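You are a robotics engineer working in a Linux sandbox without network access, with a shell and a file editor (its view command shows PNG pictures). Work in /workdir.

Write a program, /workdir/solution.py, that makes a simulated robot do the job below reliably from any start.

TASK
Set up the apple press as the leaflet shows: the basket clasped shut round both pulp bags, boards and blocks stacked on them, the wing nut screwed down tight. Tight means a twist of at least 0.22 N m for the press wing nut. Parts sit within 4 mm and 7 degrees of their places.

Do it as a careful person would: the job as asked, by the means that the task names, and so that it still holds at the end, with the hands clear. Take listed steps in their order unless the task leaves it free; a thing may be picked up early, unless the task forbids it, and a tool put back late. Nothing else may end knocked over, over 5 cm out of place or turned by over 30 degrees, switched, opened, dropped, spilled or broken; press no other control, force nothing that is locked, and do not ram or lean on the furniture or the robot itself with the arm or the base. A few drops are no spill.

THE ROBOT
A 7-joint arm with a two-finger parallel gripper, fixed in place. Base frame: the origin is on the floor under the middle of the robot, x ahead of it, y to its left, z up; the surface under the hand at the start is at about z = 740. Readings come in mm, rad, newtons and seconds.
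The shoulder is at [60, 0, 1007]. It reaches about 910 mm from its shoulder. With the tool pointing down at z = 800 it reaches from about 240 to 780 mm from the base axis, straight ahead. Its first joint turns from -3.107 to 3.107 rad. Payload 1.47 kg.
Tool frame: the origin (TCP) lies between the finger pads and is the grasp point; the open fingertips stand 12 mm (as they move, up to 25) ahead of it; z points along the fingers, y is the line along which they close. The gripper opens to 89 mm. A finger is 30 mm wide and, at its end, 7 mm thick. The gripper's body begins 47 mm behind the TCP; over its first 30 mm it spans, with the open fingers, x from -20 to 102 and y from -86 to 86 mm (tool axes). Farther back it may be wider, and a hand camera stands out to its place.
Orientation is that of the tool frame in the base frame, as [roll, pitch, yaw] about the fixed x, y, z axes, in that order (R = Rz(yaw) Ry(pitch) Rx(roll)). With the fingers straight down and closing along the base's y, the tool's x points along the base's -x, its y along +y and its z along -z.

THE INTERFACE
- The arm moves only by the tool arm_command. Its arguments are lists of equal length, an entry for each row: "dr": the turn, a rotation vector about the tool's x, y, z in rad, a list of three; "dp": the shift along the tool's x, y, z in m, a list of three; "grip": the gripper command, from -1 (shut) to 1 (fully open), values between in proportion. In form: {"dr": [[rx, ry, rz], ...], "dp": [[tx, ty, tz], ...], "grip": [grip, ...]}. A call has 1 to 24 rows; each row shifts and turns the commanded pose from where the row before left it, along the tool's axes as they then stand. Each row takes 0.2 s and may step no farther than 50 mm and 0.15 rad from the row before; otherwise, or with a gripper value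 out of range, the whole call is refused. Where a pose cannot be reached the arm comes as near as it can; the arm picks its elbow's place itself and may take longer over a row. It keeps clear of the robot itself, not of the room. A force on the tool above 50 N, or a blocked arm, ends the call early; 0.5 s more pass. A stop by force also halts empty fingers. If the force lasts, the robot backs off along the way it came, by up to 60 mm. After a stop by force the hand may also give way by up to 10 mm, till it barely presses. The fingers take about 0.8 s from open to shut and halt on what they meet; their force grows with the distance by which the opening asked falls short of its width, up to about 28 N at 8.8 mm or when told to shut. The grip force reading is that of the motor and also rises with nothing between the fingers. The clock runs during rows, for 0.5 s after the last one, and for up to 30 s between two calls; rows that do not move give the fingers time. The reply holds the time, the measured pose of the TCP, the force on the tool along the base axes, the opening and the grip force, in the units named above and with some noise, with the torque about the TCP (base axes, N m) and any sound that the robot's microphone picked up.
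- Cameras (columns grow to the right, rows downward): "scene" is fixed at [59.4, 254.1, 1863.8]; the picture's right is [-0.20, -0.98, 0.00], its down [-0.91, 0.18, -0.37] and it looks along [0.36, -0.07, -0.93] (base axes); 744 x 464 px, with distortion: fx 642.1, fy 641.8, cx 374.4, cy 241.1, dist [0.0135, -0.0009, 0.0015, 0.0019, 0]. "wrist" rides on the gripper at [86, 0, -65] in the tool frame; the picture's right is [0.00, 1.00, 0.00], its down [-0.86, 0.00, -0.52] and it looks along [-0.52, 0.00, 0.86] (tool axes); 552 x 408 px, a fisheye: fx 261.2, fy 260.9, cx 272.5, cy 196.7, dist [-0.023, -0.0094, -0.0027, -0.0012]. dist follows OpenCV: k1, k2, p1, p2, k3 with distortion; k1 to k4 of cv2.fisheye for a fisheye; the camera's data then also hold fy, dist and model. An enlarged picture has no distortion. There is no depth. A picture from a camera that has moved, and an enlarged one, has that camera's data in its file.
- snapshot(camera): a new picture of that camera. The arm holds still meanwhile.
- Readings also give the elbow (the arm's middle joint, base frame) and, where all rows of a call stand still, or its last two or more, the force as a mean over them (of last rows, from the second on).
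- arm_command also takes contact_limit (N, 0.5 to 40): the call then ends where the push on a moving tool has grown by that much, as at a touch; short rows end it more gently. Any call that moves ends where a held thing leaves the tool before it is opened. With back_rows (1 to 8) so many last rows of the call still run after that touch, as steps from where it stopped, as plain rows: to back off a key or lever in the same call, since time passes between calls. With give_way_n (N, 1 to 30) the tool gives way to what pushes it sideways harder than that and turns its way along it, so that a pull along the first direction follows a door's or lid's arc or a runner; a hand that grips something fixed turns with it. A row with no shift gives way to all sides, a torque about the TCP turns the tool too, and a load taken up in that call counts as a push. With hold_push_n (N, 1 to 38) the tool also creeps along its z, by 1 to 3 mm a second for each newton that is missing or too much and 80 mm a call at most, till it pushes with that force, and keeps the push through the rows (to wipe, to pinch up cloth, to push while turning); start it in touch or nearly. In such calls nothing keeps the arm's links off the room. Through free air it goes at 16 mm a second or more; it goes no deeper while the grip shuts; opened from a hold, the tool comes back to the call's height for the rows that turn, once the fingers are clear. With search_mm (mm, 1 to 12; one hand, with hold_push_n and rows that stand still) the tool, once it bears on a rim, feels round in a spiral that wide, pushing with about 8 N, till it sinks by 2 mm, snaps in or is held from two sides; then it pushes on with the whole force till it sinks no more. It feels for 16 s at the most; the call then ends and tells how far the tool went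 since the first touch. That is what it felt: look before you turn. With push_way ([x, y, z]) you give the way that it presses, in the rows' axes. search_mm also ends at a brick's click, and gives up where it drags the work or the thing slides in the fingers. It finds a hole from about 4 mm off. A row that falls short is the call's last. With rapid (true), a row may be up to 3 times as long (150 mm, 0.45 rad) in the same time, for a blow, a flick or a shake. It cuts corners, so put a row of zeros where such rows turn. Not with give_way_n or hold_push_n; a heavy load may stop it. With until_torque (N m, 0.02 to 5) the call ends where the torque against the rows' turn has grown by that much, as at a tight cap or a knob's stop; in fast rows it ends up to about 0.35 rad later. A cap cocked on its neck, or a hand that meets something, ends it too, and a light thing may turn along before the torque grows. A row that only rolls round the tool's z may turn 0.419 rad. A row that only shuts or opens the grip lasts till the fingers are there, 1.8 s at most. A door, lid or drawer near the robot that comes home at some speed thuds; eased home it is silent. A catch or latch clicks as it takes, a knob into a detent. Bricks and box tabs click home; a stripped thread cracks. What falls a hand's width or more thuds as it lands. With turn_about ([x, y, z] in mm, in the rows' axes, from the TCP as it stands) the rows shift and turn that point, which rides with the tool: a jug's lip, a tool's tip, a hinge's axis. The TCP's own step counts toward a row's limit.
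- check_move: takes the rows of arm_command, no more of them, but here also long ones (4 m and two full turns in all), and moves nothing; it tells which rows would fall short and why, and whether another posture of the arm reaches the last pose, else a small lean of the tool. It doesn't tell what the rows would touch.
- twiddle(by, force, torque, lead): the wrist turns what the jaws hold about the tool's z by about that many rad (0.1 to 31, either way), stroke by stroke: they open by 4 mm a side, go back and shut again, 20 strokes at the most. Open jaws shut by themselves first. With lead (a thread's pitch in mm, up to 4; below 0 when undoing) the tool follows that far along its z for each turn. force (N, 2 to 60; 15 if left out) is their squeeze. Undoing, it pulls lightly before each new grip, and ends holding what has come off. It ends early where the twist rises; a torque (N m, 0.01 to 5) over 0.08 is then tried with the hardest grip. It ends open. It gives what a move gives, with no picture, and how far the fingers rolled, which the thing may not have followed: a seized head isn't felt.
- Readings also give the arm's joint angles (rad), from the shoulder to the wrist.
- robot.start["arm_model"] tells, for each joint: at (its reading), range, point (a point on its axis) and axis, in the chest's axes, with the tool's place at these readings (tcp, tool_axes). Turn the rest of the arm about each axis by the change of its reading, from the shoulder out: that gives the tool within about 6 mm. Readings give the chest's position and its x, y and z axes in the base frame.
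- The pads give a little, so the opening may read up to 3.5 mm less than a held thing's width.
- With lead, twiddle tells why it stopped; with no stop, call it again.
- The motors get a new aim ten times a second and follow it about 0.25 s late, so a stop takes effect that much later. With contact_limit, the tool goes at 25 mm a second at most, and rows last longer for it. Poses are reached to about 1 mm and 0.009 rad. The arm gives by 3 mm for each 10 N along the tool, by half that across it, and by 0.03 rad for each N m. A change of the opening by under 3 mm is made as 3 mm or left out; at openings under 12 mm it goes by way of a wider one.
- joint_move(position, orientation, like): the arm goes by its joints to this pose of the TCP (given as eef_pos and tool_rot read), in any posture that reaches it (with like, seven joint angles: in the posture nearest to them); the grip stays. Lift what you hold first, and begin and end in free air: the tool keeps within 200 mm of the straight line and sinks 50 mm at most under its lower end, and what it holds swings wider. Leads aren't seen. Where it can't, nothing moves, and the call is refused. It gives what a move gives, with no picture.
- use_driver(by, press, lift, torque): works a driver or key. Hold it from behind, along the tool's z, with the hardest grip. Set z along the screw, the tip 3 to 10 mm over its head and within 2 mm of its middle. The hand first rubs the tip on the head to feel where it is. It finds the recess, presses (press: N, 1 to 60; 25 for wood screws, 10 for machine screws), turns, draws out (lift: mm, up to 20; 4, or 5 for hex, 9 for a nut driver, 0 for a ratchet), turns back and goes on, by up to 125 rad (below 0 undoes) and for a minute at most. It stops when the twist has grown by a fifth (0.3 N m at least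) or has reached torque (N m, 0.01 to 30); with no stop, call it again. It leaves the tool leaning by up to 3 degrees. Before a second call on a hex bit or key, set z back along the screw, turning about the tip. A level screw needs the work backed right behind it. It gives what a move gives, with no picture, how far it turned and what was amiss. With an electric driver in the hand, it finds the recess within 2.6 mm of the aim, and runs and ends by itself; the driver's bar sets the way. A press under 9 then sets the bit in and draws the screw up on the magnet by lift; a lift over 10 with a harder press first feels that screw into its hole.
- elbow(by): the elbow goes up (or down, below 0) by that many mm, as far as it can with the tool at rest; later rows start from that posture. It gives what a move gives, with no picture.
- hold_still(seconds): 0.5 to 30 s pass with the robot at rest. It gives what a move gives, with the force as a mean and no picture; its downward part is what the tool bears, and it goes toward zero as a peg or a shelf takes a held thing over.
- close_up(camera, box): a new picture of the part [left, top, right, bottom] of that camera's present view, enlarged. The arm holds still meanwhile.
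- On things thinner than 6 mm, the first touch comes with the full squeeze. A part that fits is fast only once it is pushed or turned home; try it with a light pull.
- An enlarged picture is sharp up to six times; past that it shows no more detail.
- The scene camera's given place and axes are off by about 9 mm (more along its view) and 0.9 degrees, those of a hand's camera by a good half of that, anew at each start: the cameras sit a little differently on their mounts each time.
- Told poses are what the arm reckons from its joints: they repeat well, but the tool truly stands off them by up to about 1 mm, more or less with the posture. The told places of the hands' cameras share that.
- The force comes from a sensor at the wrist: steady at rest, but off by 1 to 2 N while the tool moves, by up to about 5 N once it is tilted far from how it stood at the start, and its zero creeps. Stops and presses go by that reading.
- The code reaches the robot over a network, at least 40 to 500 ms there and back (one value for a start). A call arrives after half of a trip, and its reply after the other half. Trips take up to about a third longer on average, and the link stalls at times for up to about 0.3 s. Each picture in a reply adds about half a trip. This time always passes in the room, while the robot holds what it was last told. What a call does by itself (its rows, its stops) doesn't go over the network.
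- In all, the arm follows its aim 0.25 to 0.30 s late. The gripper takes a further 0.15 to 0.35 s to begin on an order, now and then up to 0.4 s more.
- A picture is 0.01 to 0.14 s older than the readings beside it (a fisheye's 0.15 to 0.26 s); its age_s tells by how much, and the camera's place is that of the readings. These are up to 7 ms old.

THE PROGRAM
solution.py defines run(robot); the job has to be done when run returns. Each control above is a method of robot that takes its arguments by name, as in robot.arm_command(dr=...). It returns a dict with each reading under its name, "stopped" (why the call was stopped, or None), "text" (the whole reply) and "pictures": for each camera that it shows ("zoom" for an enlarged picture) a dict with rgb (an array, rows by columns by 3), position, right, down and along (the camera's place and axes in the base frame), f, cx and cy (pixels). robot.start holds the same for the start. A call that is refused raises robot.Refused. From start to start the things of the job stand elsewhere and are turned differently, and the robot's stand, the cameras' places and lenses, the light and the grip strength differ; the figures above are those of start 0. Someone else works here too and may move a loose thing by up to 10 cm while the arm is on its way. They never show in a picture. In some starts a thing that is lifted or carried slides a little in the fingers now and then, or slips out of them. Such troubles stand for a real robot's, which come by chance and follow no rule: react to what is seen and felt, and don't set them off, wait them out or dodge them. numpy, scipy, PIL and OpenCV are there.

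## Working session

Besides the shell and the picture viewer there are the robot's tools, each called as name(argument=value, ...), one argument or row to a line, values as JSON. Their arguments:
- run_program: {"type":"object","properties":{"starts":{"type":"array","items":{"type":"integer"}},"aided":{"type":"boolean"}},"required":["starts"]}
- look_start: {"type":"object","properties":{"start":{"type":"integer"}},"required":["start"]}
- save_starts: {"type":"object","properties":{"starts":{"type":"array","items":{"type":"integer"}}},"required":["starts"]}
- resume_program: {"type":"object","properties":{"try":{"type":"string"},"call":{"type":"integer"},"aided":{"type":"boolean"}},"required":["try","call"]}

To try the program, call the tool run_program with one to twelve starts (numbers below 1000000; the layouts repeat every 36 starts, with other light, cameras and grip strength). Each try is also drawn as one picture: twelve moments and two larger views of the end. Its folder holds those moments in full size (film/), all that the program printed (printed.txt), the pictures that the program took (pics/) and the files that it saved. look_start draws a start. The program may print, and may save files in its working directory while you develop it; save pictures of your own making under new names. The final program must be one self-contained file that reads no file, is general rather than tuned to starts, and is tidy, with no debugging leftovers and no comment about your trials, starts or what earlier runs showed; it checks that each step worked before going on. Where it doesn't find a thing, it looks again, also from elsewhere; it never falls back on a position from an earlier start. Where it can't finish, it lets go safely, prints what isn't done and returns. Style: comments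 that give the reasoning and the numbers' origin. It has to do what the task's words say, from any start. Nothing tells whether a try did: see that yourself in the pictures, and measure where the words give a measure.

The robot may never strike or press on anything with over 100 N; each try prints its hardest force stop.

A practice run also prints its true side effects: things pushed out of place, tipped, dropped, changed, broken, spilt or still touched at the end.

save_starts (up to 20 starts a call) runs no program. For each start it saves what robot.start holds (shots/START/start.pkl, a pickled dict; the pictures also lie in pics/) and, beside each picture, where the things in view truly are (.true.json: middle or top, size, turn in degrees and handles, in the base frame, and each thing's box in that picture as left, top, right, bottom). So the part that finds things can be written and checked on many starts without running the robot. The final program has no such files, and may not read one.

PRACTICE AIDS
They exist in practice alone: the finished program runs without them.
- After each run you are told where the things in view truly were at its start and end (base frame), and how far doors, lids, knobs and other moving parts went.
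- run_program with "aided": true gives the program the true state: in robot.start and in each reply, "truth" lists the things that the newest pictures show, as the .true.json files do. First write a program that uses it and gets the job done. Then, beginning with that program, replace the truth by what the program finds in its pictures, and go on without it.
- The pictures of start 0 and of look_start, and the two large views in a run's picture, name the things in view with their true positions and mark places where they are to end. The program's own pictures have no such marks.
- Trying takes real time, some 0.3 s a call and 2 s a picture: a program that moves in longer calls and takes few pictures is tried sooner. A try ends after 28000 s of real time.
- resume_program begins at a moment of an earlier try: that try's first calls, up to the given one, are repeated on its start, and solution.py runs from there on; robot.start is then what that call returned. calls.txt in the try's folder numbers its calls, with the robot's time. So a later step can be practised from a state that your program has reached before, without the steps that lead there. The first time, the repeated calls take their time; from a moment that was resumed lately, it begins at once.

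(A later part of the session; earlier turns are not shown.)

run_program(
  starts=[13,0,2,3,19,20,21,22,23],
  aided=true,
)

```text
start 13: the program ran to its end; ended at 1279 s after 496 calls; force stops 0; side effects: none; picture: runs/037_start13/film.png
truly, at the start (base frame, mm): press pan middle [534.0, 51.0, 847.0], turned -87.0 degrees; basket half middle [391.0, 306.0, 787.0], turned 15.0 degrees; steel clasp middle [616.0, -342.0, 769.0], turned -99.0 degrees; apple pulp bag middle [586.0, 505.0, 784.0], turned 92.0 degrees; half-moon board middle [320.0, 125.0, 747.0], turned -107.0 degrees; basket half middle [601.0, 283.0, 787.0], turned -83.0 degrees; steel clasp middle [609.0, -391.0, 769.0], turned -99.0 degrees; apple pulp bag middle [413.0, 526.0, 784.0], turned 178.0 degrees; half-moon board middle [339.0, 440.0, 747.0], turned 165.0 degrees; press block middle [388.0, 113.0, 750.0], turned 95.0 degrees; press block middle [569.0, -137.0, 750.0], turned -100.0 degrees; press block middle [348.0, -218.0, 750.0], turned -22.0 degrees; press block middle [451.0, -315.0, 750.0], turned -165.0 degrees; thrust plate middle [485.0, -218.0, 748.0], turned -14.0 degrees; press wing nut middle [376.0, -124.0, 752.0], turned 175.0 degrees; leaflet middle [771.0, -210.0, 873.0], turned 90.0 degrees
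truly, at the end (base frame, mm): press pan middle [534.0, 51.0, 847.0], turned -87.0 degrees; basket half middle [512.0, 49.0, 829.0], turned 93.0 degrees; steel clasp middle [541.0, 122.0, 863.0], turned -85.0 degrees; apple pulp bag middle [575.0, 55.0, 826.0], turned -86.0 degrees; half-moon board middle [513.0, 49.0, 877.0], turned 93.0 degrees; basket half middle [576.0, 52.0, 829.0], turned -88.0 degrees; steel clasp middle [548.0, -22.0, 863.0], turned 94.0 degrees; apple pulp bag middle [515.0, 50.0, 826.0], turned 94.0 degrees; half-moon board middle [576.0, 52.0, 877.0], turned -88.0 degrees; press block middle [547.0, 30.0, 894.0], turned 3.0 degrees; press block middle [544.0, 72.0, 894.0], turned -177.0 degrees; press block middle [565.0, 53.0, 914.0], turned 93.0 degrees; press block middle [523.0, 51.0, 914.0], turned -87.0 degrees; thrust plate middle [543.0, 51.0, 932.0], turned -103.0 degrees; press wing nut middle [543.0, 51.0, 952.0], turned -78.0 degrees
FINAL half(-1,0,0,0d) clasp(-1,-2,0,2d) bag(-2,2,0,1d) board(-1,0,0,0d) half(1,2,0,-1d) clasp(2,1,0,1d) bag(0,-2,0,1d) board(1,2,0,-1d) block(1,3,0,0d) block(-1,-2,0,0d) block(0,1,0,0d) block(1,-1,0,0d) plate(0,0,0,0d) nut(0,0,0,0d)

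start 0: the program ran to its end; ended at 1426 s after 507 calls; force stops 0; side effects: none; picture: runs/037_start0/film.png
truly, at the start (base frame, mm): press pan middle [499.0, 162.0, 847.0], turned -90.0 degrees; basket half middle [454.0, 396.0, 787.0], turned -87.0 degrees; steel clasp middle [521.0, -236.0, 769.0], turned -106.0 degrees; apple pulp bag middle [574.0, 514.0, 784.0], turned -21.0 degrees; half-moon board middle [298.0, 348.0, 747.0], turned -82.0 degrees; basket half middle [588.0, 367.0, 787.0], turned -86.0 degrees; steel clasp middle [507.0, -284.0, 769.0], turned -106.0 degrees; apple pulp bag middle [367.0, 399.0, 784.0], turned -90.0 degrees; half-moon board middle [415.0, 565.0, 747.0], turned 166.0 degrees; press block middle [409.0, -142.0, 750.0], turned 133.0 degrees; press block middle [455.0, 10.0, 750.0], turned 4.0 degrees; press block middle [385.0, -251.0, 750.0], turned -30.0 degrees; press block middle [442.0, -348.0, 750.0], turned -171.0 degrees; thrust plate middle [552.0, -118.0, 748.0], turned 98.0 degrees; press wing nut middle [334.0, -12.0, 752.0], turned 63.0 degrees
truly, at the end (base frame, mm): press pan middle [499.0, 162.0, 847.0], turned -90.0 degrees; basket half middle [475.0, 161.0, 829.0], turned 90.0 degrees; steel clasp middle [508.0, 89.0, 863.0], turned -89.0 degrees; apple pulp bag middle [479.0, 161.0, 826.0], turned 88.0 degrees; half-moon board middle [477.0, 162.0, 877.0], turned 90.0 degrees; basket half middle [541.0, 161.0, 829.0], turned -90.0 degrees; steel clasp middle [507.0, 232.0, 863.0], turned 89.0 degrees; apple pulp bag middle [539.0, 159.0, 826.0], turned -89.0 degrees; half-moon board middle [540.0, 160.0, 877.0], turned -91.0 degrees; press block middle [509.0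, 182.0, 894.0], turned 179.0 degrees; press block middle [509.0, 140.0, 894.0], turned 0.0 degrees; press block middle [530.0, 160.0, 914.0], turned -93.0 degrees; press block middle [488.0, 164.0, 914.0], turned -92.0 degrees; thrust plate middle [509.0, 162.0, 932.0], turned 5.0 degrees; press wing nut middle [508.0, 162.0, 952.0], turned -91.0 degrees
FINAL half(-1,2,0,0d) clasp(1,0,0,1d) bag(-1,-1,0,-2d) board(0,0,0,0d) half(1,2,0,0d) clasp(-2,1,0,-1d) bag(3,1,0,1d) board(2,2,0,-1d) block(-1,-1,0,-1d) block(1,1,0,0d) block(2,1,0,-3d) block(2,-1,0,-2d) plate(0,1,0,0d) nut(0,0,0,0d)

start 2: the program ran to its end; ended at 1436 s after 620 calls; force stops 0; side effects: none; picture: runs/037_start2/film.png
truly, at the start (base frame, mm): press pan middle [551.0, 0.0, 847.0], turned -90.0 degrees; basket half middle [485.0, 190.0, 787.0], turned -89.0 degrees; steel clasp middle [585.0, -373.0, 769.0], turned -111.0 degrees; apple pulp bag middle [600.0, 387.0, 784.0], turned -112.0 degrees; half-moon board middle [384.0, 167.0, 747.0], turned 45.0 degrees; basket half middle [606.0, 198.0, 787.0], turned -57.0 degrees; steel clasp middle [567.0, -419.0, 769.0], turned -111.0 degrees; apple pulp bag middle [497.0, 415.0, 784.0], turned 79.0 degrees; half-moon board middle [366.0, 316.0, 747.0], turned -140.0 degrees; press block middle [387.0, 45.0, 750.0], turned 0.0 degrees; press block middle [459.0, -344.0, 750.0], turned -69.0 degrees; press block middle [364.0, -85.0, 750.0], turned 98.0 degrees; press block middle [575.0, -147.0, 750.0], turned -171.0 degrees; thrust plate middle [459.0, -227.0, 748.0], turned -131.0 degrees; press wing nut middle [389.0, -393.0, 752.0], turned -98.0 degrees; leaflet middle [801.0, 267.0, 873.0], turned -89.0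 degrees
truly, at the end (base frame, mm): press pan middle [551.0, 0.0, 847.0], turned -90.0 degrees; basket half middle [527.0, 0.0, 829.0], turned 90.0 degrees; steel clasp middle [559.0, -73.0, 863.0], turned 88.0 degrees; apple pulp bag middle [589.0, -3.0, 826.0], turned -90.0 degrees; half-moon board middle [592.0, -2.0, 877.0], turned -90.0 degrees; basket half middle [592.0, -1.0, 829.0], turned -90.0 degrees; steel clasp middle [559.0, 71.0, 863.0], turned -90.0 degrees; apple pulp bag middle [531.0, 0.0, 826.0], turned 91.0 degrees; half-moon board middle [528.0, 0.0, 877.0], turned 88.0 degrees; press block middle [561.0, 20.0, 894.0], turned -2.0 degrees; press block middle [538.0, 0.0, 914.0], turned -93.0 degrees; press block middle [581.0, -3.0, 914.0], turned -92.0 degrees; press block middle [560.0, -22.0, 894.0], turned -179.0 degrees; thrust plate middle [560.0, 0.0, 932.0], turned 124.0 degrees; press wing nut middle [560.0, 0.0, 952.0], turned -115.0 degrees
FINAL half(0,2,0,0d) clasp(1,-1,0,-2d) bag(3,-1,0,0d) board(2,2,0,0d) half(1,1,0,0d) clasp(-1,1,0,0d) bag(0,-1,0,1d) board(0,2,0,-2d) block(-1,-1,0,-2d) block(0,1,0,-3d) block(3,0,0,-2d) block(1,0,0,1d) plate(0,0,0,0d) nut(0,0,0,0d)

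start 3: the program ran to its end; ended at 1186 s after 470 calls; force stops 0; side effects: none; picture: runs/037_start3/film.png
truly, at the start (base frame, mm): press pan middle [542.0, 55.0, 847.0], turned -91.0 degrees; basket half middle [371.0, 253.0, 787.0], turned -95.0 degrees; steel clasp middle [531.0, -367.0, 769.0], turned -95.0 degrees; apple pulp bag middle [604.0, 464.0, 784.0], turned -132.0 degrees; half-moon board middle [324.0, 40.0, 747.0], turned -78.0 degrees; basket half middle [514.0, 284.0, 787.0], turned -70.0 degrees; steel clasp middle [526.0, -417.0, 769.0], turned -95.0 degrees; apple pulp bag middle [489.0, 476.0, 784.0], turned -96.0 degrees; half-moon board middle [348.0, 460.0, 747.0], turned 54.0 degrees; press block middle [591.0, -165.0, 750.0], turned -67.0 degrees; press block middle [399.0, -35.0, 750.0], turned -85.0 degrees; press block middle [335.0, -140.0, 750.0], turned -67.0 degrees; press block middle [377.0, -426.0, 750.0], turned 68.0 degrees; thrust plate middle [484.0, -158.0, 748.0], turned 161.0 degrees; press wing nut middle [365.0, -277.0, 752.0], turned -13.0 degrees
truly, at the end (base frame, mm): press pan middle [543.0, 54.0, 847.0], turned -91.0 degrees; basket half middle [584.0, 52.0, 829.0], turned -91.0 degrees; steel clasp middle [550.0, -19.0, 863.0], turned 88.0 degrees; apple pulp bag middle [521.0, 52.0, 826.0], turned 88.0 degrees; half-moon board middle [581.0, 50.0, 877.0], turned -91.0 degrees; basket half middle [520.0, 53.0, 829.0], turned 89.0 degrees; steel clasp middle [553.0, 124.0, 863.0], turned 89.0 degrees; apple pulp bag middle [582.0, 50.0, 826.0], turned -94.0 degrees; half-moon board middle [520.0, 52.0, 877.0], turned 90.0 degrees; press block middle [552.0, 31.0,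 894.0], turned 179.0 degrees; press block middle [553.0, 72.0, 894.0], turned 178.0 degrees; press block middle [335.0, -140.0, 750.0], turned -67.0 degrees; press block middle [377.0, -426.0, 750.0], turned 68.0 degrees; thrust plate middle [484.0, -158.0, 748.0], turned 161.0 degrees; press wing nut middle [365.0, -277.0, 752.0], turned -13.0 degrees
Stopped, since the pan was not found.
FINAL half(1,1,0,0d) clasp(1,-1,0,-1d) bag(-2,1,0,-1d) board(3,-1,0,0d) half(-1,1,0,0d) clasp(-2,0,0,0d) bag(3,0,0,-3d) board(-2,1,0,1d) block(2,0,0,0d) block(-3,-1,0,-1d) block(177,-214,-144,-66d)!! block(462,-167,-144,69d)!! plate(213,-64,-184,0d)!! nut(334,-181,-200,0d)!!
Not done: 2 x block not in place
Not done: 1 x plate not in place
Not done: 1 x nut not in place

start 19: the program ran to its end; ended at 1181 s after 511 calls; force stops 0; side effects: none; picture: runs/037_start19/film.png
truly, at the start (base frame, mm): press pan middle [535.0, 98.0, 847.0], turned -95.0 degrees; basket half middle [483.0, 314.0, 787.0], turned -92.0 degrees; steel clasp middle [616.0, -244.0, 769.0], turned -105.0 degrees; apple pulp bag middle [599.0, 557.0, 784.0], turned 180.0 degrees; half-moon board middle [438.0, 479.0, 747.0], turned 77.0 degrees; basket half middle [586.0, 355.0, 787.0], turned -79.0 degrees; steel clasp middle [603.0, -292.0, 769.0], turned -105.0 degrees; apple pulp bag middle [446.0, 600.0, 784.0], turned 168.0 degrees; half-moon board middle [370.0, 326.0, 747.0], turned 127.0 degrees; press block middle [349.0, 100.0, 750.0], turned -43.0 degrees; press block middle [392.0, -352.0, 750.0], turned 69.0 degrees; press block middle [600.0, -129.0, 750.0], turned 41.0 degrees; press block middle [467.0, -210.0, 750.0], turned -142.0 degrees; thrust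 plate middle [490.0, -95.0, 748.0], turned -62.0 degrees; press wing nut middle [582.0, -430.0, 752.0], turned 119.0 degrees; clasp holder middle [610.0, -267.0, 752.0], turned -105.0 degrees
truly, at the end (base frame, mm): press pan middle [535.0, 98.0, 847.0], turned -95.0 degrees; basket half middle [512.0, 100.0, 829.0], turned 85.0 degrees; steel clasp middle [538.0, 27.0, 863.0], turned -95.0 degrees; apple pulp bag middle [513.0, 101.0, 826.0], turned 87.0 degrees; half-moon board middle [576.0, 96.0, 877.0], turned -95.0 degrees; basket half middle [576.0, 95.0, 829.0], turned -95.0 degrees; steel clasp middle [551.0, 169.0, 863.0], turned -95.0 degrees; apple pulp bag middle [572.0, 94.0, 826.0], turned -92.0 degrees; half-moon board middle [513.0, 100.0, 877.0], turned 84.0 degrees; press block middle [547.0, 119.0, 894.0], turned -5.0 degrees; press block middle [566.0, 97.0, 914.0], turned 85.0 degrees; press block middle [543.0, 77.0, 894.0], turned -5.0 degrees; press block middle [524.0, 100.0, 914.0], turned 85.0 degrees; thrust plate middle [544.0, 98.0, 932.0], turned 14.0 degrees; press wing nut middle [544.0, 98.0, 952.0], turned -75.0 degrees
FINAL half(0,1,0,0d) clasp(-2,0,0,0d) bag(1,1,0,2d) board(-2,2,0,0d) half(-1,1,0,0d) clasp(0,-1,0,0d) bag(1,-2,0,3d) board(0,1,0,-1d) block(1,-1,0,0d) block(-2,1,0,0d) block(-1,1,0,0d) block(1,-1,0,0d) plate(-1,0,0,0d) nut(-1,0,0,0d)

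start 20: the program ran to its end; ended at 1001 s after 433 calls; force stops 0; side effects: none; picture: runs/037_start20/film.png
truly, at the start (base frame, mm): press pan middle [392.0, 445.0, 847.0], turned -45.0 degrees; basket half middle [182.0, 566.0, 787.0], turned 124.0 degrees; steel clasp middle [685.0, 214.0, 769.0], turned -25.0 degrees; apple pulp bag middle [159.0, 771.0, 784.0], turned -64.0 degrees; half-moon board middle [69.0, 513.0, 747.0], turned -127.0 degrees; basket half middle [300.0, 629.0, 787.0], turned -55.0 degrees; steel clasp middle [731.0, 193.0, 769.0], turned -25.0 degrees; apple pulp bag middle [34.0, 678.0, 784.0], turned -35.0 degrees; half-moon board middle [-107.0, 699.0, 747.0], turned 132.0 degrees; press block middle [500.0, 328.0, 750.0], turned -164.0 degrees; press block middle [274.0, 291.0, 750.0], turned 9.0 degrees; press block middle [470.0, 90.0, 750.0], turned -107.0 degrees; press block middle [561.0, 144.0, 750.0], turned -41.0 degrees; thrust plate middle [221.0, 369.0, 748.0], turned -50.0 degrees; press wing nut middle [389.0, 166.0, 752.0], turned 60.0 degrees
truly, at the end (base frame, mm): press pan middle [392.0, 445.0, 847.0], turned -45.0 degrees; basket half middle [375.0, 429.0, 829.0], turned 136.0 degrees; steel clasp middle [449.0, 402.0, 863.0], turned -47.0 degrees; apple pulp bag middle [377.0, 433.0, 826.0], turned 138.0 degrees; half-moon board middle [376.0, 430.0, 877.0], turned 137.0 degrees; basket half middle [421.0, 474.0, 829.0], turned -44.0 degrees; steel clasp middle [347.0, 502.0, 863.0], turned -44.0 degrees; half-moon board middle [420.0, 473.0, 877.0], turned -45.0 degrees; press block middle [382.0, 467.0, 894.0], turned -135.0 degrees; press block middle [414.0,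 437.0, 894.0], turned 46.0 degrees; press block middle [412.0, 466.0, 914.0], turned -44.0 degrees; press block middle [382.0, 436.0, 914.0], turned 134.0 degrees; thrust plate middle [294.0, 335.0, 748.0], turned -49.0 degrees; press wing nut middle [389.0, 166.0, 752.0], turned 60.0 degrees
Stopped, since a plate was not found.
FINAL half(1,1,0,1d) clasp(-1,1,0,-2d) bag(2,-2,0,3d) board(1,0,0,2d) half(0,1,0,1d) clasp(0,1,0,1d) bag(1,1,0,-2d) board(0,0,0,0d) block(2,1,0,0d) block(0,1,0,1d) block(-1,-1,0,1d) block(1,1,0,-1d) plate(8,-156,-184,0d)!! nut(195,-208,-200,0d)!!
Not done: 1 x plate not in place
Not done: 1 x nut not in place

start 21: the program ran to its end; ended at 1234 s after 473 calls; force stops 0; side effects: none; picture: runs/037_start21/film.png
truly, at the start (base frame, mm): press pan middle [460.0, 390.0, 847.0], turned -45.0 degrees; basket half middle [373.0, 198.0, 787.0], turned -86.0 degrees; steel clasp middle [769.0, 163.0, 769.0], turned -51.0 degrees; apple pulp bag middle [230.0, 701.0, 784.0], turned -29.0 degrees; half-moon board middle [239.0, 344.0, 747.0], turned -125.0 degrees; basket half middle [355.0, 598.0, 787.0], turned 146.0 degrees; steel clasp middle [801.0, 124.0, 769.0], turned -51.0 degrees; apple pulp bag middle [87.0, 509.0, 784.0], turned -3.0 degrees; half-moon board middle [-10.0, 671.0, 747.0], turned -143.0 degrees; press block middle [274.0, 462.0, 750.0], turned -12.0 degrees; press block middle [613.0, 264.0, 750.0], turned 45.0 degrees; press block middle [578.0, 313.0, 750.0], turned -118.0 degrees; press block middle [671.0, 229.0, 750.0], turned -177.0 degrees; thrust plate middle [537.0, 115.0, 748.0], turned 145.0 degrees; press wing nut middle [625.0, -1.0, 752.0], turned 5.0 degrees; leaflet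 middle [480.0, 711.0, 873.0], turned -45.0 degrees
truly, at the end (base frame, mm): press pan middle [462.0, 327.0, 847.0], turned -42.0 degrees; basket half middle [491.0, 357.0, 829.0], turned -43.0 degrees; steel clasp middle [521.0, 285.0, 863.0], turned 135.0 degrees; apple pulp bag middle [448.0, 313.0, 826.0], turned 138.0 degrees; half-moon board middle [448.0, 310.0, 877.0], turned 138.0 degrees; basket half middle [446.0, 310.0, 829.0], turned 138.0 degrees; steel clasp middle [416.0, 382.0, 863.0], turned 136.0 degrees; apple pulp bag middle [488.0, 358.0, 826.0], turned -41.0 degrees; half-moon board middle [490.0, 356.0, 877.0], turned -43.0 degrees; press block middle [274.0, 462.0, 750.0], turned -12.0 degrees; press block middle [613.0, 264.0, 750.0], turned 45.0 degrees; press block middle [578.0, 313.0, 750.0], turned -118.0 degrees; press block middle [671.0, 229.0, 750.0], turned -177.0 degrees; thrust plate middle [537.0, 115.0, 748.0], turned 145.0 degrees; press wing nut middle [625.0, -1.0, 752.0], turned 5.0 degrees
Stopped, since no way to take the block was found.
FINAL half(1,2,0,-1d) clasp(0,-1,0,-3d) bag(1,-1,0,0d) board(-1,1,0,0d) half(1,1,0,0d) clasp(-1,-1,0,-2d) bag(-1,1,0,1d) board(1,1,0,-1d) block(209,34,-144,-60d)!! block(133,45,-144,-3d)!! block(75,58,-144,14d)!! block(200,58,-144,-45d)!! plate(198,-116,-184,0d)!! nut(341,-144,-200,0d)!!
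Not done: 2 x block not in place
Not done: 2 x block not in place
Not done: 1 x plate not in place
Not done: 1 x nut not in place

start 22: the program ran to its end; ended at 1396 s after 573 calls; force stops 0; side effects: none; picture: runs/037_start22/film.png
truly, at the start (base frame, mm): press pan middle [425.0, 425.0, 847.0], turned -45.0 degrees; basket half middle [217.0, 344.0, 787.0], turned -71.0 degrees; steel clasp middle [714.0, 158.0, 769.0], turned -11.0 degrees; apple pulp bag middle [97.0, 766.0, 784.0], turned 132.0 degrees; half-moon board middle [123.0, 468.0, 747.0], turned -116.0 degrees; basket half middle [250.0, 523.0, 787.0], turned -56.0 degrees; steel clasp middle [763.0, 149.0, 769.0], turned -11.0 degrees; apple pulp bag middle [110.0, 644.0, 784.0], turned 119.0 degrees; half-moon board middle [15.0, 539.0, 747.0], turned 43.0 degrees; press block middle [492.0, 284.0, 750.0], turned 32.0 degrees; press block middle [619.0, 273.0, 750.0], turned -96.0 degrees; press block middle [650.0, 43.0, 750.0], turned 160.0 degrees; press block middle [372.0, 205.0, 750.0], turned 161.0 degrees; thrust plate middle [485.0, 69.0, 748.0], turned 178.0 degrees; press wing nut middle [555.0, 177.0, 752.0], turned 128.0 degrees
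truly, at the end (base frame, mm): press pan middle [425.0, 425.0, 847.0], turned -45.0 degrees; basket half middle [409.0, 409.0, 829.0], turned 135.0 degrees; steel clasp middle [482.0, 382.0, 863.0], turned 135.0 degrees; apple pulp bag middle [412.0, 411.0, 826.0], turned 133.0 degrees; half-moon board middle [453.0, 453.0, 877.0], turned -45.0 degrees; basket half middle [454.0, 455.0, 829.0], turned -45.0 degrees; steel clasp middle [380.0, 483.0, 863.0], turned -45.0 degrees; apple pulp bag middle [450.0, 453.0, 826.0], turned -45.0 degrees; half-moon board middle [410.0, 409.0, 877.0], turned 135.0 degrees; press block middle [446.0, 417.0, 894.0], turned 44.0 degrees; press block middle [447.0, 445.0, 914.0], turned -46.0 degrees; press block middle [418.0, 415.0, 914.0], turned 134.0 degrees; press block middle [416.0, 447.0, 894.0], turned 44.0 degrees; thrust plate middle [432.0, 431.0, 932.0], turned 132.0 degrees; press wing nut middle [431.0, 431.0, 952.0], turned -58.0 degrees
FINAL half(0,1,0,0d) clasp(-1,1,0,0d) bag(-1,-2,0,-2d) board(0,0,0,0d) half(-1,2,0,0d) clasp(1,0,0,0d) bag(-2,-2,0,0d) board(-1,0,0,0d) block(0,0,0,-1d) block(1,0,0,-1d) block(-2,0,0,-1d) block(1,0,0,-1d) plate(1,0,0,0d) nut(0,-1,0,0d)

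start 23: the program ran to its end; ended at 1279 s after 486 calls; force stops 2, the hardest at 82 N; side effects: pressed on the robot itself with the arm or base; picture: runs/037_start23/film.png
truly, at the start (base frame, mm): press pan middle [540.0, -16.0, 847.0], turned -94.0 degrees; basket half middle [435.0, 215.0, 787.0], turned -87.0 degrees; steel clasp middle [577.0, -353.0, 769.0], turned -102.0 degrees; apple pulp bag middle [468.0, 511.0, 784.0], turned 164.0 degrees; half-moon board middle [306.0, 224.0, 747.0], turned 122.0 degrees; basket half middle [572.0, 374.0, 787.0], turned 137.0 degrees; steel clasp middle [567.0, -402.0, 769.0], turned -102.0 degrees; apple pulp bag middle [558.0, 191.0, 784.0], turned -82.0 degrees; half-moon board middle [368.0, 461.0, 747.0], turned -84.0 degrees; press block middle [643.0, -314.0, 750.0], turned 90.0 degrees; press block middle [331.0, -251.0, 750.0], turned 35.0 degrees; press block middle [583.0, -166.0, 750.0], turned 12.0 degrees; press block middle [560.0, -528.0, 750.0], turned -145.0 degrees; thrust plate middle [354.0, -16.0, 748.0], turned 26.0 degrees; press wing nut middle [396.0, -394.0, 752.0], turned 73.0 degrees; clasp holder middle [572.0, -377.0, 752.0], turned -102.0 degrees
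truly, at the end (base frame, mm): press pan middle [450.0, -15.0, 847.0], turned -88.0 degrees; basket half middle [491.0, -13.0, 829.0], turned -88.0 degrees; steel clasp middle [462.0, -85.0, 863.0], turned 93.0 degrees; apple pulp bag middle [429.0, -16.0, 826.0], turned 91.0 degrees; half-moon board middle [490.0, -13.0, 877.0], turned -88.0 degrees; basket half middle [427.0, -15.0, 829.0], turned 92.0 degrees; steel clasp middle [456.0, 58.0, 863.0], turned 92.0 degrees; apple pulp bag middle [490.0, -15.0, 826.0], turned -92.0 degrees; half-moon board middle [428.0, -16.0, 877.0], turned 93.0 degrees; press block middle [480.0, -14.0, 914.0], turned 92.0 degrees; press block middle [459.0, 6.0, 894.0], turned -178.0 degrees; press block middle [462.0, -35.0, 894.0], turned 2.0 degrees; press block middle [438.0, -17.0, 914.0], turned -88.0 degrees; thrust plate middle [354.0, -16.0, 748.0], turned 26.0 degrees; press wing nut middle [396.0, -394.0, 752.0], turned 73.0 degrees
Stopped, since too much went wrong in one step.
FINAL half(-1,1,0,0d) clasp(-2,1,0,1d) bag(0,0,0,-1d) board(-1,1,0,0d) half(1,1,0,0d) clasp(1,0,0,0d) bag(1,1,0,-4d) board(0,1,0,1d) block(0,0,0,0d) block(0,-1,0,0d) block(-1,2,0,0d) block(-2,0,0,0d) plate(-2,-105,-184,0d)!! nut(377,-76,-200,0d)!!
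Not done: 1 x plate not in place
Not done: 1 x nut not in place
```

```bash
cd /workdir; python dev/ev.py 037_start{13,0,2,3,19,20,21,22,23} | cut -c1-900
```

```text
037_start13 PAN PAN PAN |basket hh h (-1,0,-1,0d s0.7) |basket sight c-0.02 s0.04 LOST basket |basket hh (0,0,-1,0d s0.6) |clasp H(-1,-2,2d s0.67) h (2,-1,-1,-1d s0.6) |clasp H(2,0,-3d s0.68) h (0,-1,2,0d s0.5) 
|bag hh (0,1,0,1d s0.7) |bag hh (2,-4,-1,1d s0.6) nudge-bag (2,0,0,2d s0.6) (0,-1,0,-1d s0.6) (1,-1,0,0d s0.6) (0,-2,-1,1d s0.6) (0,-1,0,1d s0.6) |board hh (1,1,0,0d s0.8) |board hh (0,-1,1,0d s0.8) (1,-1,0,2d s0.6) (0,0,0,2d s0.6) 
|block hh (1,-1,-1,1d s0.7) |block hh (0,0,-1,0d s0.7) |block hh (1,-1,-1,0d s0.7) |block hh (0,-1,0,0d s0.7) 
|plate hh (0,0,-1,0d s0.8) |nut hh sssssssssss 0.02 0.12 0.13 0.15 0.13 0.16 0.18 0.16 0.18 0.2 0.18 0.22 0.24 0.33 0.26 0.32 0.31 0.37 0.37 (-1,0,0,2d s0.8)
037_start0 PAN PAN PAN |basket hh (-1,-1,-1,0d s0.6) |basket hh RIM8 h (0,1,0,-1d s0.5) |clasp H(-3,0,3d s0.68) h (0,1,2,0d s0.5) |clasp hh (-1,-1,2,0d s0.5) 
|bag sight c0.48 s0.68 sight c0.3 s0.56 hh (0,-2,1,0d s0.6) |bag hh (1,-3,0,-2d s0.7) nudge-bag (2,-1,1,-2d s0.6) (0,0,0,0d s0.5) (0,0,0,0d s0.6) (0,1,1,1d s0.5) (-1,-1,-1,-1d s0.6) |board hh (0,0,1,0d s0.7) |board hh (0,-1,0,-1d s0.7) (0,0,0,0d s0.6) (0,-2,0,0d s0.5) 
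|block h H(-1,-3,-3d s0.73) (0,0,0,-1d s0.8) |block h H(-1,-3,-2d s0.75) (0,-1,1,0d s0.8) |block hh (1,0,0,0d s0.7) |block hh (1,1,-1,0d s0.7) 
|plate hh (0,1,-1,0d s0.7) |nut hh sssssssssss 0.13 0.12 0.08 0.12 0.13 0.1 0.15 0.13 0.13 0.13 0.14 0.16 0.2 0.1 0.23 0.19 0.14 0.18 0.21 0.26 0.29 0.34 0.26 0.2 0.03 0.15 0.4 0.05 0.27 0.42 0.35 0.4 0.49 (0,1,0,1d s0.6)
037_start2 PAN PAN PAN |basket hh (0,-1,0,-1d s0.6) |basket hh (0,0,0,0d s0.5) |clasp H(2,1,-3d s0.62) h (1,0,2,1d s0.4) |clasp hh (0,0,1,0d s0.4) 
|bag hh (-3,-3,1,0d s0.5) nudge-bag (-3,-2,1,0d s0.6) nudge-bag (-3,-2,1,0d s0.5) nudge-bag (-3,-2,1,0d s0.6) nudge-bag (-3,-2,1,0d s0.6) |bag hh (1,-2,1,1d s0.5) nudge-bag (1,2,1,0d s0.6) nudge-bag (1,0,1,0d s0.6) (-1,-1,0,0d s0.5) (0,0,0,0d s0.5) (-1,0,0,-2d s0.5) (0,-2,-1,-4d s0.5) nudge-clasp (0,-1,-1,-1d s0.4) |board hh (0,0,0,0d s0.6) |board hh h (-1,0,0,0d s0.6) (-1,-1,1,-2d s0.5) (0,-1,-1,-1d s0.5) 
|block SLIP block LOST block |block hh (0,1,0,0d s0.7) |block hh (0,-1,0,0d s0.7) |block hh (1,-1,0,0d s0.6) |block hh (-1,-2,0,0d s0.6) hh (-1,0,0,-1d s0.6) 
|plate hh (1,1,-1,0d s0.7) |nut hh sssssssssss 0.04 -0.01 0.02 0.02 0.04 0.03 0.1 0.14 0.13 0.18 0.15 0.1 0.16 0.21 0.13 0.16 0.14 0.2 0.23 0.21 0.24 0.26 0.29 0.28 0.29 0.29 0.31 0.31 0.31 0.27 0.36 0.3 0.3 0.29 0.3 0.3 0.29 0.29 0.26 0.25 0.26 0.26 0.25 0.24 0.23 0.16 0.17 0.21 0.18 0.13 0.13 0.14 0.14 0.13 0.11 0.1 0.01 0.06 0.07 0.06 0.1 0.25 0.31 0.42 0.45 (1,0,-1,33d s0.7)
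037_start3 PAN PAN PAN |basket hh (1,0,0,0d s0.6) |basket hh (0,0,-1,0d s0.6) |clasp hh (0,-2,1,0d s0.5) |clasp H(1,-0,-2d s0.59) h (-1,-1,-2,0d s0.5) 
|bag hh (1,2,1,-1d s0.6) nudge-bag (-1,-1,2,-2d s0.6) |bag hh (0,-3,0,-2d s0.5) nudge-bag (1,-2,-1,-2d s0.6) (0,0,0,0d s0.6) (-2,-1,0,0d s0.5) (0,0,0,-1d s0.6) (-1,-1,-1,-2d s0.4) |board sight c-0.1 s0.08 LOST board |board hh (0,0,0,0d s0.7) |board hh (1,-1,0,0d s0.7) (0,0,0,-1d s0.6) (-1,-1,-1,-2d s0.4) 
|block hh (0,0,0,0d s0.8) |block hh (0,0,0,0d s0.8) |block h H(5,9,-11d s0.66) hh RIM12 hh RIM12 hh h RIM11 h RIM12 hh h RIM12 h RIM13 h RIM12 hh RIM14 hh H(-5,-2,5d s0.63) h RIM10 LOST block
037_start19 PAN PAN PAN |basket hh (1,0,-1,0d s0.6) |basket hh (-1,0,0,0d s0.5) |clasp H(1,-1,-3d s0.59) h (0,0,-1,0d s0.6) |clasp H(1,1,-3d s0.54) h (-1,1,1,0d s0.5) 
|bag hh (-1,0,0,2d s0.6) |bag hh (-2,-1,0,3d s0.6) (1,-1,0,0d s0.6) (0,0,0,0d s0.5) (0,1,0,0d s0.5) (0,-1,-1,0d s0.4) |board hh (0,0,0,-1d s0.5) |board hh (-1,1,1,0d s0.7) (0,1,-1,0d s0.6) (0,0,0,0d s0.5) 
|block hh (-1,0,0,0d s0.7) |block hh (0,1,-1,0d s0.7) |block hh (0,0,0,0d s0.6) |block hh (0,2,0,0d s0.6) 
|plate hh (0,0,-1,0d s0.7) |nut hh h sssssssssss 0.12 0.14 0.17 0.14 0.2 0.21 0.23 0.21 0.24 0.18 0.34 0.32 0.3 0.28 0.33 0.3 0.27 0.26 0.28 0.25 0.25 0.23 0.21 0.13 0.16 0.19 0.21 0.16 0.17 0.16 0.16 0.12 0.13 0.12 0.07 0.1 0.09 0.08 0.05 0.04 0.04 0.0 0.01 -0.04 0.08 0.21 0.34 0.37 0.42 (-1,0,-1,-1d s0.4)
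037_start20 PAN PAN PAN |basket hh (0,0,-1,0d s0.6) |basket hh (0,1,-1,0d s0.6) |clasp H(2,-2,-3d s0.62) h (0,1,-1,0d s0.6) |clasp hh (0,1,2,1d s0.5) 
|bag hh (0,4,0,2d s0.6) nudge-bag (0,4,-2,2d s0.6) nudge-bag (1,4,-1,2d s0.6) nudge-bag (0,3,1,2d s0.6) nudge-bag (1,3,-2,2d s0.6) |bag hh (2,-3,-1,-2d s0.6) nudge-bag (1,0,-1,-2d s0.6) (0,-2,0,0d s0.6) (0,1,0,0d s0.6) (0,1,-1,-2d s0.7) (1,0,0,1d s0.5) |board hh (-1,1,0,1d s0.8) |board hh h (0,2,0,0d s0.7) (0,1,0,-2d s0.6) (0,0,0,0d s0.6) 
|block hh RIM4 h (-2,0,0,0d s0.7) |block hh (0,0,0,0d s0.8) |block hh (1,0,-1,0d s0.7) |block hh (1,-1,-1,0d s0.6) 
|plate sight c-0.13 s0.09 LOST plate
037_start21 PAN PAN PAN |basket LOST pan |basket hh (0,-1,-1,0d s0.6) |basket H(-3,3,4d s0.65) h (-1,0,-1,0d s0.6) |clasp H(3,-0,-1d s0.56) h (0,-1,-2,0d s0.6) |clasp SLIP clasp LOST clasp |clasp LOST clasp |clasp H(3,1,-16d s0.63) H(4,-6,-5d s0.75) h RIM34 h RIM35 h RIM36 h RIM37 hh h RIM36 hh RIM36 h RIM36 hh h RIM35 hh RIM34 LOST clasp |clasp sight c0.0 s0.19 LOST clasp |clasp H(-2,1,5d s0.59) h (0,-2,1,-1d s0.5) 
|bag hh (-1,0,0,1d s0.7) |bag hh (-2,2,0,0d s0.6) nudge-bag (1,2,2,0d s0.6) (0,-1,0,-1d s0.6) (0,0,0,0d s0.6) (0,-1,0,-2d s0.6) (0,-1,-1,-2d s0.6) |board hh (0,0,-1,0d s0.7) |board SLIP board LOST board |board SLIP board LOST board |board hh (0,-1,1,-1d s0.7) (0,-1,0,-2d s0.7) (1,-1,0,-2d s0.5)
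037_start22 PAN PAN PAN |basket hh h RIM6 h (0,0,0,1d s0.6) |basket hh RIM5 h (-1,1,-1,0d s0.6) |clasp H(2,-1,-2d s0.67) h (2,0,2,0d s0.5) |clasp hh (0,1,2,1d s0.5) 
|bag hh (-4,0,0,0d s0.6) nudge-bag (-4,-1,1,0d s0.7) nudge-bag (-4,-1,0,-1d s0.7) nudge-bag (-2,0,-1,-2d s0.6) |bag hh (4,0,1,-3d s0.7) nudge-bag (2,0,0,-2d s0.6) nudge-bag (3,0,0,-3d s0.7) nudge-bag (2,0,0,-2d s0.6) (-2,-1,0,0d s0.6) (1,0,0,0d s0.6) (-1,0,0,8d s0.6) nudge-clasp (1,1,-1,0d s0.6) (1,0,-1,4d s0.4) nudge-clasp (-1,0,-1,0d s0.5) |board hh (1,0,0,0d s0.7) |board hh (1,1,1,0d s0.7) (1,1,0,0d s0.6) (0,-1,-1,1d s0.4) 
|block hh (0,0,0,0d s0.8) |block hh (-1,0,1,0d s0.8) |block hh (0,0,0,0d s0.7) |block hh (1,-1,-1,0d s0.6) 
|plate hh (0,0,-1,0d s0.7) |nut hh sssssssssss 0.07 0.09 0.12 0.11 0.13 0.13 0.11 0.16 0.15 0.11 0.16 0.19 0.16 0.2 0.17 0.23 0.23 0.22 0.21 0.2 0.21 0.27 0.3 0.2 0.26 0.36 0.32 0.24 0.28 0.46 0.31 0.43 0.46 (0,0,0,3d s0.7)
037_start23 PAN PAN PAN PAN |basket hh (-1,1,-1,-1d s0.6) |basket hh (0,-1,0,0d s0.6) |clasp hh (-1,0,-1,1d s0.6) |clasp hh (0,2,0,0d s0.5) 
|bag hh (0,-1,1,-4d s0.6) |bag hh (-1,3,1,-1d s0.6) nudge-bag (0,0,-1,0d s0.6) (-2,1,0,0d s0.6) (1,0,0,0d s0.6) (0,2,0,1d s0.6) (-1,0,0,0d s0.6) |board hh (0,1,0,0d s0.7) |board hh (0,0,1,0d s0.7) (0,2,0,1d s0.6) (0,2,0,0d s0.6) 
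|block hh (1,1,-1,0d s0.8) |block hh (0,0,-1,0d s0.8) |block hh (0,-1,-1,0d s0.7) 
FETCH block |block sight c0.0 s0.02 LOST block |block sight c-0.06 s0.06 LOST block |block hh (0,-1,-1,0d s0.6) LOST pan LOST pan LOST pan LOST pan LOST pan LOST pan LOST pan LOST pan LOST pan LOST pan LOST pan LOST pan
```

```bash
cd /workdir; n=$(grep -n "^==" runs/037_start3/log.txt | tail -1 | cut -d: -f1); sed -n "$((n-12)),\$p" runs/037_start3/log.txt | grep -v "^    [0-9]" | cut -c1-170 | head -60
```

```text
  press [549.8  53.6 739.3] [ 0.1 -0.4  0.7  0.1] 0.57 n1974
    #113 err block [-1.9 -1.2 -1.8] y-0.4 lean 0.2/0 pan [-1.2 -1.3 -0.7] y-0.0 lean 0.0/0
  lowered [ 0.1  0.1 -0.7] drop 1.5 False
  press [550.3  53.6 739. ] [0.5 0.  0.5 0. ] 0.73 n1442
  seated [-0.3  0.2 -0.1 -0.1 -0.6 -0.2] 0.79 n648
    #115 err block [-1.5 -1.2 -1.6] y-0.4 lean 0.6/0 pan [-0.7 -1.2 -1. ] y-0.2 lean 0.0/0
checkpoint 330
== block cost 1.1 drop 0 [112.8  -0. ] [88.8 -0. ] [26.  0. 33.]
  press [550.4  54.1 738.2] [ 0.1  0.6 -0.3 -0. ] 0.45 n280
sight block [ 333.1 -140.4  748. ] [-2.7 -0.6  0. ] 0.93 0.63
    #116 err block [-1.9 -0.4 -2. ] y0.1 lean 0.0/0
sight block [ 335.  -140.9  748. ] [ 1.9 -0.5  0. ] 0.95 0.71
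    #117 err block [ 0.  -0.9 -2. ] y0.2 lean 0.0/0
  resting [-1.7  0.  -0.1] [-0.3  0.1 -0.2] 0.52
    #118 err block [-0.5 -1.6 -2. ] y-0.1 lean 0.0/0
  press [551.   53.2 738.9] [ 0.7 -0.4  0.4  0. ] 0.50 n309
  held [ 0.1 -0.   0.3 -0.  -0.3 -0.1] 0.66 n132
  press [550.1  53.6 739. ] [-0.1  0.   0.5  0. ] 0.48 n1518
    #120 err block [-0.4 -2.3 -1.8] y-0.1 lean 0.4/1 pan [-0.9 -1.2 -1. ] y-0.1 lean 0.0/0
  held [  4.7  -0.    8.8  -0.  -10.9  -0.1] 0.66 n176
  press [550.   54.  739.6] [-0.2  0.4  1.1  0.1] 0.51 n1563
    #121 err block [-0.4  3.2 -6. ] y0.2 lean 11.1/0 pan [-1.  -0.9 -0.4] y-0.1 lean 0.0/0
  held [-0.4 -0.   0.5 -0.  -0.1  0.1] 0.67 n160
  press [549.8  54.  739.1] [-0.2  0.   0.6  0.1] 0.54 n1506
    #122 err block [-0.9  4.  -5.8] y-0.1 lean 0.3/12 pan [-1.2 -0.9 -0.9] y-0.1 lean 0.0/0
  held [ 0.1  0.1  0.2 -0.  -0.2  0.2] 0.66 n161
  press [549.9  53.7 739.2] [ 0.1 -0.3  0.7  0. ] 0.54 n1537
    #123 err block [-0.7  3.6 -5.8] y0.1 lean 0.3/12 pan [-1.1 -1.1 -0.8] y-0.1 lean 0.0/0
  lowered [-2.1  1.7 12.2] drop 0.0 True
  held [ 1.3  0.1  0.4 -0.  -1.1  0.1] 0.63 n160
  press [549.8  54.1 739.2] [-0.1  0.4  0.7  0.1] 0.52 n1572
    #124 err block [-0.   4.9 -5.6] y0.1 lean 1.2/12 pan [-1.2 -0.8 -0.8] y-0.1 lean 0.0/0
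  held [-0.9  0.   0.4  0.   0.1 -0.1] 0.65 n160
  press [550.3  53.  739.7] [ 0.5 -1.1  1.2 -0. ] 0.55 n1634
    #125 err block [-0.7  4.  -6.1] y0.1 lean 0.4/13 pan [-0.7 -0.8 -1.3] y-0.2 lean 0.0/0
  lowered [-1.3  2.9 11.7] drop 0.0 True
  held [-0.3 -0.   0.4 -0.  -0.2  0.1] 0.64 n159
  press [549.9  53.8 739.3] [-0.4  0.8  0.8  0.1] 0.53 n1518
    #126 err block [ 0.1  3.9 -6.3] y0.1 lean 0.2/13 pan [-1.1 -1.1 -0.7] y-0.1 lean 0.0/0
  held [ 0.6  0.1 -0.3 -0.   0.   0.1] 0.66 n157
  press [550.3  52.8 740.3] [ 0.3 -1.   1.8 -0.1] 0.55 n1653
    #127 err block [-0.9  4.6 -5.3] y-0.2 lean 0.3/13 pan [-0.7 -1.1 -0.7] y-0.3 lean 0.0/1
  held [ 0.3  0.   0.1  0.  -0.2  0. ] 0.64 n158
  press [550.4  51.8 741. ] [ 0.1 -0.9  2.5 -0.2] 0.51 n1676
    #128 err block [-0.3  4.5 -5.7] y-0.1 lean 0.5/13 pan [-1.6 -1.   0. ] y-0.3 lean 0.0/1
  lowered [-3.3  4.1 10.8] drop 0.0 True
  held [ 0.5  0.  -0.2  0.  -0.   0.1] 0.63 n157
  press [551.2  51.2 740.9] [ 0.8 -0.7  2.4 -0.2] 0.46 n1680
    #129 err block [-0.7  5.8 -5. ] y-0.6 lean 0.3/13 pan [-0.8 -1.7 -1.1] y-0.3 lean 0.0/1
  lowered [-3.4  3.2 11.5] drop 0.0 True
  held [ 0.   0.   0.2  0.  -0.2  0.2] 0.64 n155
  press [550.6  52.  740.8] [-0.6  0.9  2.3 -0.2] 0.55 n1551
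    #130 err block [-0.6  5.6 -5.1] y-0.5 lean 0.3/13 pan [-1.4 -0.8 -0.2] y-0.3 lean 0.0/1
  held [-0.1  0.1  0.3  0.  -0.3 -0.1] 0.64 n155
  press [551.   51.5 740.7] [ 0.4 -0.5  2.2 -0.2] 0.51 n1609
    #131 err block [ 0.   4.9 -5.5] y-0.3 lean 0.4/14 pan [-1.  -1.3 -0.3] y-0.3 lean 0.0/1
  held [ 0.4  0.1 -0.1  0.  -0.1  0.2] 0.60 n158
  press [552.   49.7 740.9] [ 1.  -1.8  2.4 -0.1] 0.41 n1615
    #132 err block [ 0.3  5.9 -5.7] y-1.3 lean 0.2/14 pan [-1.  -2.1 -1.1] y-0.3 lean 0.0/2
  lowered [-2.9  4.5 12.3] drop 0.0 True
```

```bash
cd /workdir; n=$(grep -n "^==" runs/037_start3/log.txt | tail -1 | cut -d: -f1); sed -n "$n,\$p" runs/037_start3/log.txt | grep "^    [0-9]" | cut -c1-110 | sed -n '9,50p' | awk 'NR%2'; n=$(grep -n "^LOST block" runs/037_start3/log.txt | tail -1 | cut -d: -f1); sed -n "$n,\$p" runs/037_start3/log.txt | grep -v "^    [0-9]" | cut -c1-200 | head -40
```

```text
    892.6 [490.4  83.2 956.1] F [ 0.1 -0.   0.1] T [-1. -1.  0.] gap 24.2 q3,7 [-1.3 -0.9]  
    898.2 [528.8  73.6 955.9] F [-0.8  4.5 -0.1] T [-1.  2.  7.] gap 24.2 q3,7 [-1.5 -1. ]  
    903.3 [528.6  70.5 957. ] F [-2.3  7.7 -0.4] T [ 4.  6. 11.] gap 24.2 q3,7 [-1.5 -1. ]  
    905.6 [527.5  72.1 957. ] F [-7.   3.3  2. ] T [-3.  4. -3.] gap 24.2 q3,7 [-1.5 -1. ]  
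    910.6 [528.7  70.  958. ] F [-6.6  5.9  1.3] T [-2.  3.  3.] gap 24.2 q3,7 [-1.5 -1. ]  
    913.1 [527.5  71.5 957.5] F [-4.6  6.1  0.5] T [-2.  4.  5.] gap 24.2 q3,7 [-1.5 -1. ]  
    918.2 [529.1  68.4 958.6] F [-9.3  4.8  2.2] T [-1.  4. -1.] gap 24.2 q3,7 [-1.5 -1. ]  
    922.1 [527.5  71.  957.8] F [-4.3  5.1 -1. ] T [3. 9. 4.] gap 24.2 q3,7 [-1.5 -1. ] stopped in row 3: the 
    925.9 [529.9  67.  959.1] F [-6.6  5.3 -0.2] T [0. 8. 1.] gap 24.2 q3,7 [-1.5 -1. ]  
    928.1 [528.8  67.7 959.2] F [-10.8   3.6   2.2] T [-4.  7. -8.] gap 24.2 q3,7 [-1.5 -1. ]  
    933.1 [530.4  64.5 959.7] F [-5.1  6.7  1.8] T [-5.  2.  3.] gap 24.2 q3,7 [-1.5 -1. ]  
    937.0 [528.1  66.7 959.1] F [-5.1  5.7 -0.9] T [6. 8. 5.] gap 24.2 q3,7 [-1.4 -1. ] stopped in row 3: the 
    940.7 [531.6  60.8 960.9] F [-6.4  6.   3.1] T [-4.  1.  2.] gap 24.2 q3,7 [-1.5 -1. ]  
    943.1 [531.   60.6 961. ] F [-7.4  5.5  3.6] T [-3.  2.  5.] gap 24.2 q3,7 [-1.5 -1. ]  
    946.8 [527.2  67.2 959.8] F [-4.9  6.3 -0.1] T [ 5. 10. 10.] gap 24.2 q3,7 [-1.4 -1. ] stopped in row 2: t
    950.5 [530.9  60.7 961.3] F [-6.3  6.7  4.6] T [-2. -4.  8.] gap 24.2 q3,7 [-1.4 -1. ]  
    954.4 [529.   63.6 960.8] F [-4.7  6.1 -0.1] T [ 3.  8. 10.] gap 24.2 q3,7 [-1.4 -1. ] stopped in row 3: t
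    958.0 [532.7  57.7 962.3] F [-15.8   3.5  14.8] T [-18. -18. -12.] gap 24.2 q3,7 [-1.5 -1. ]  
    963.1 [539.2  63.5 954.8] F [-9.3  3.5  1. ] T [-3. 12.  1.] gap 24.2 q3,7 [-1.5 -1. ]  
    966.8 [535.5  68.7 954.8] F [-3.6  6.3 -1.4] T [3. 7. 6.] gap 24.2 q3,7 [-1.5 -1. ] stopped in row 3: the 
    974.2 [ 340.6 -107.7  810.6] F [-0.3 -0.3 -0.1] T [ 4. -2.  0.] gap 24.2 q3,7 [-1.4 -1.5]  
LOST block Lost(<f_find.Thing object at 0x7f0f13b55650>)
  press [553.3  44.5 738.9] [-1.7  0.7  0.3 -0. ] 0.20 n1110
```

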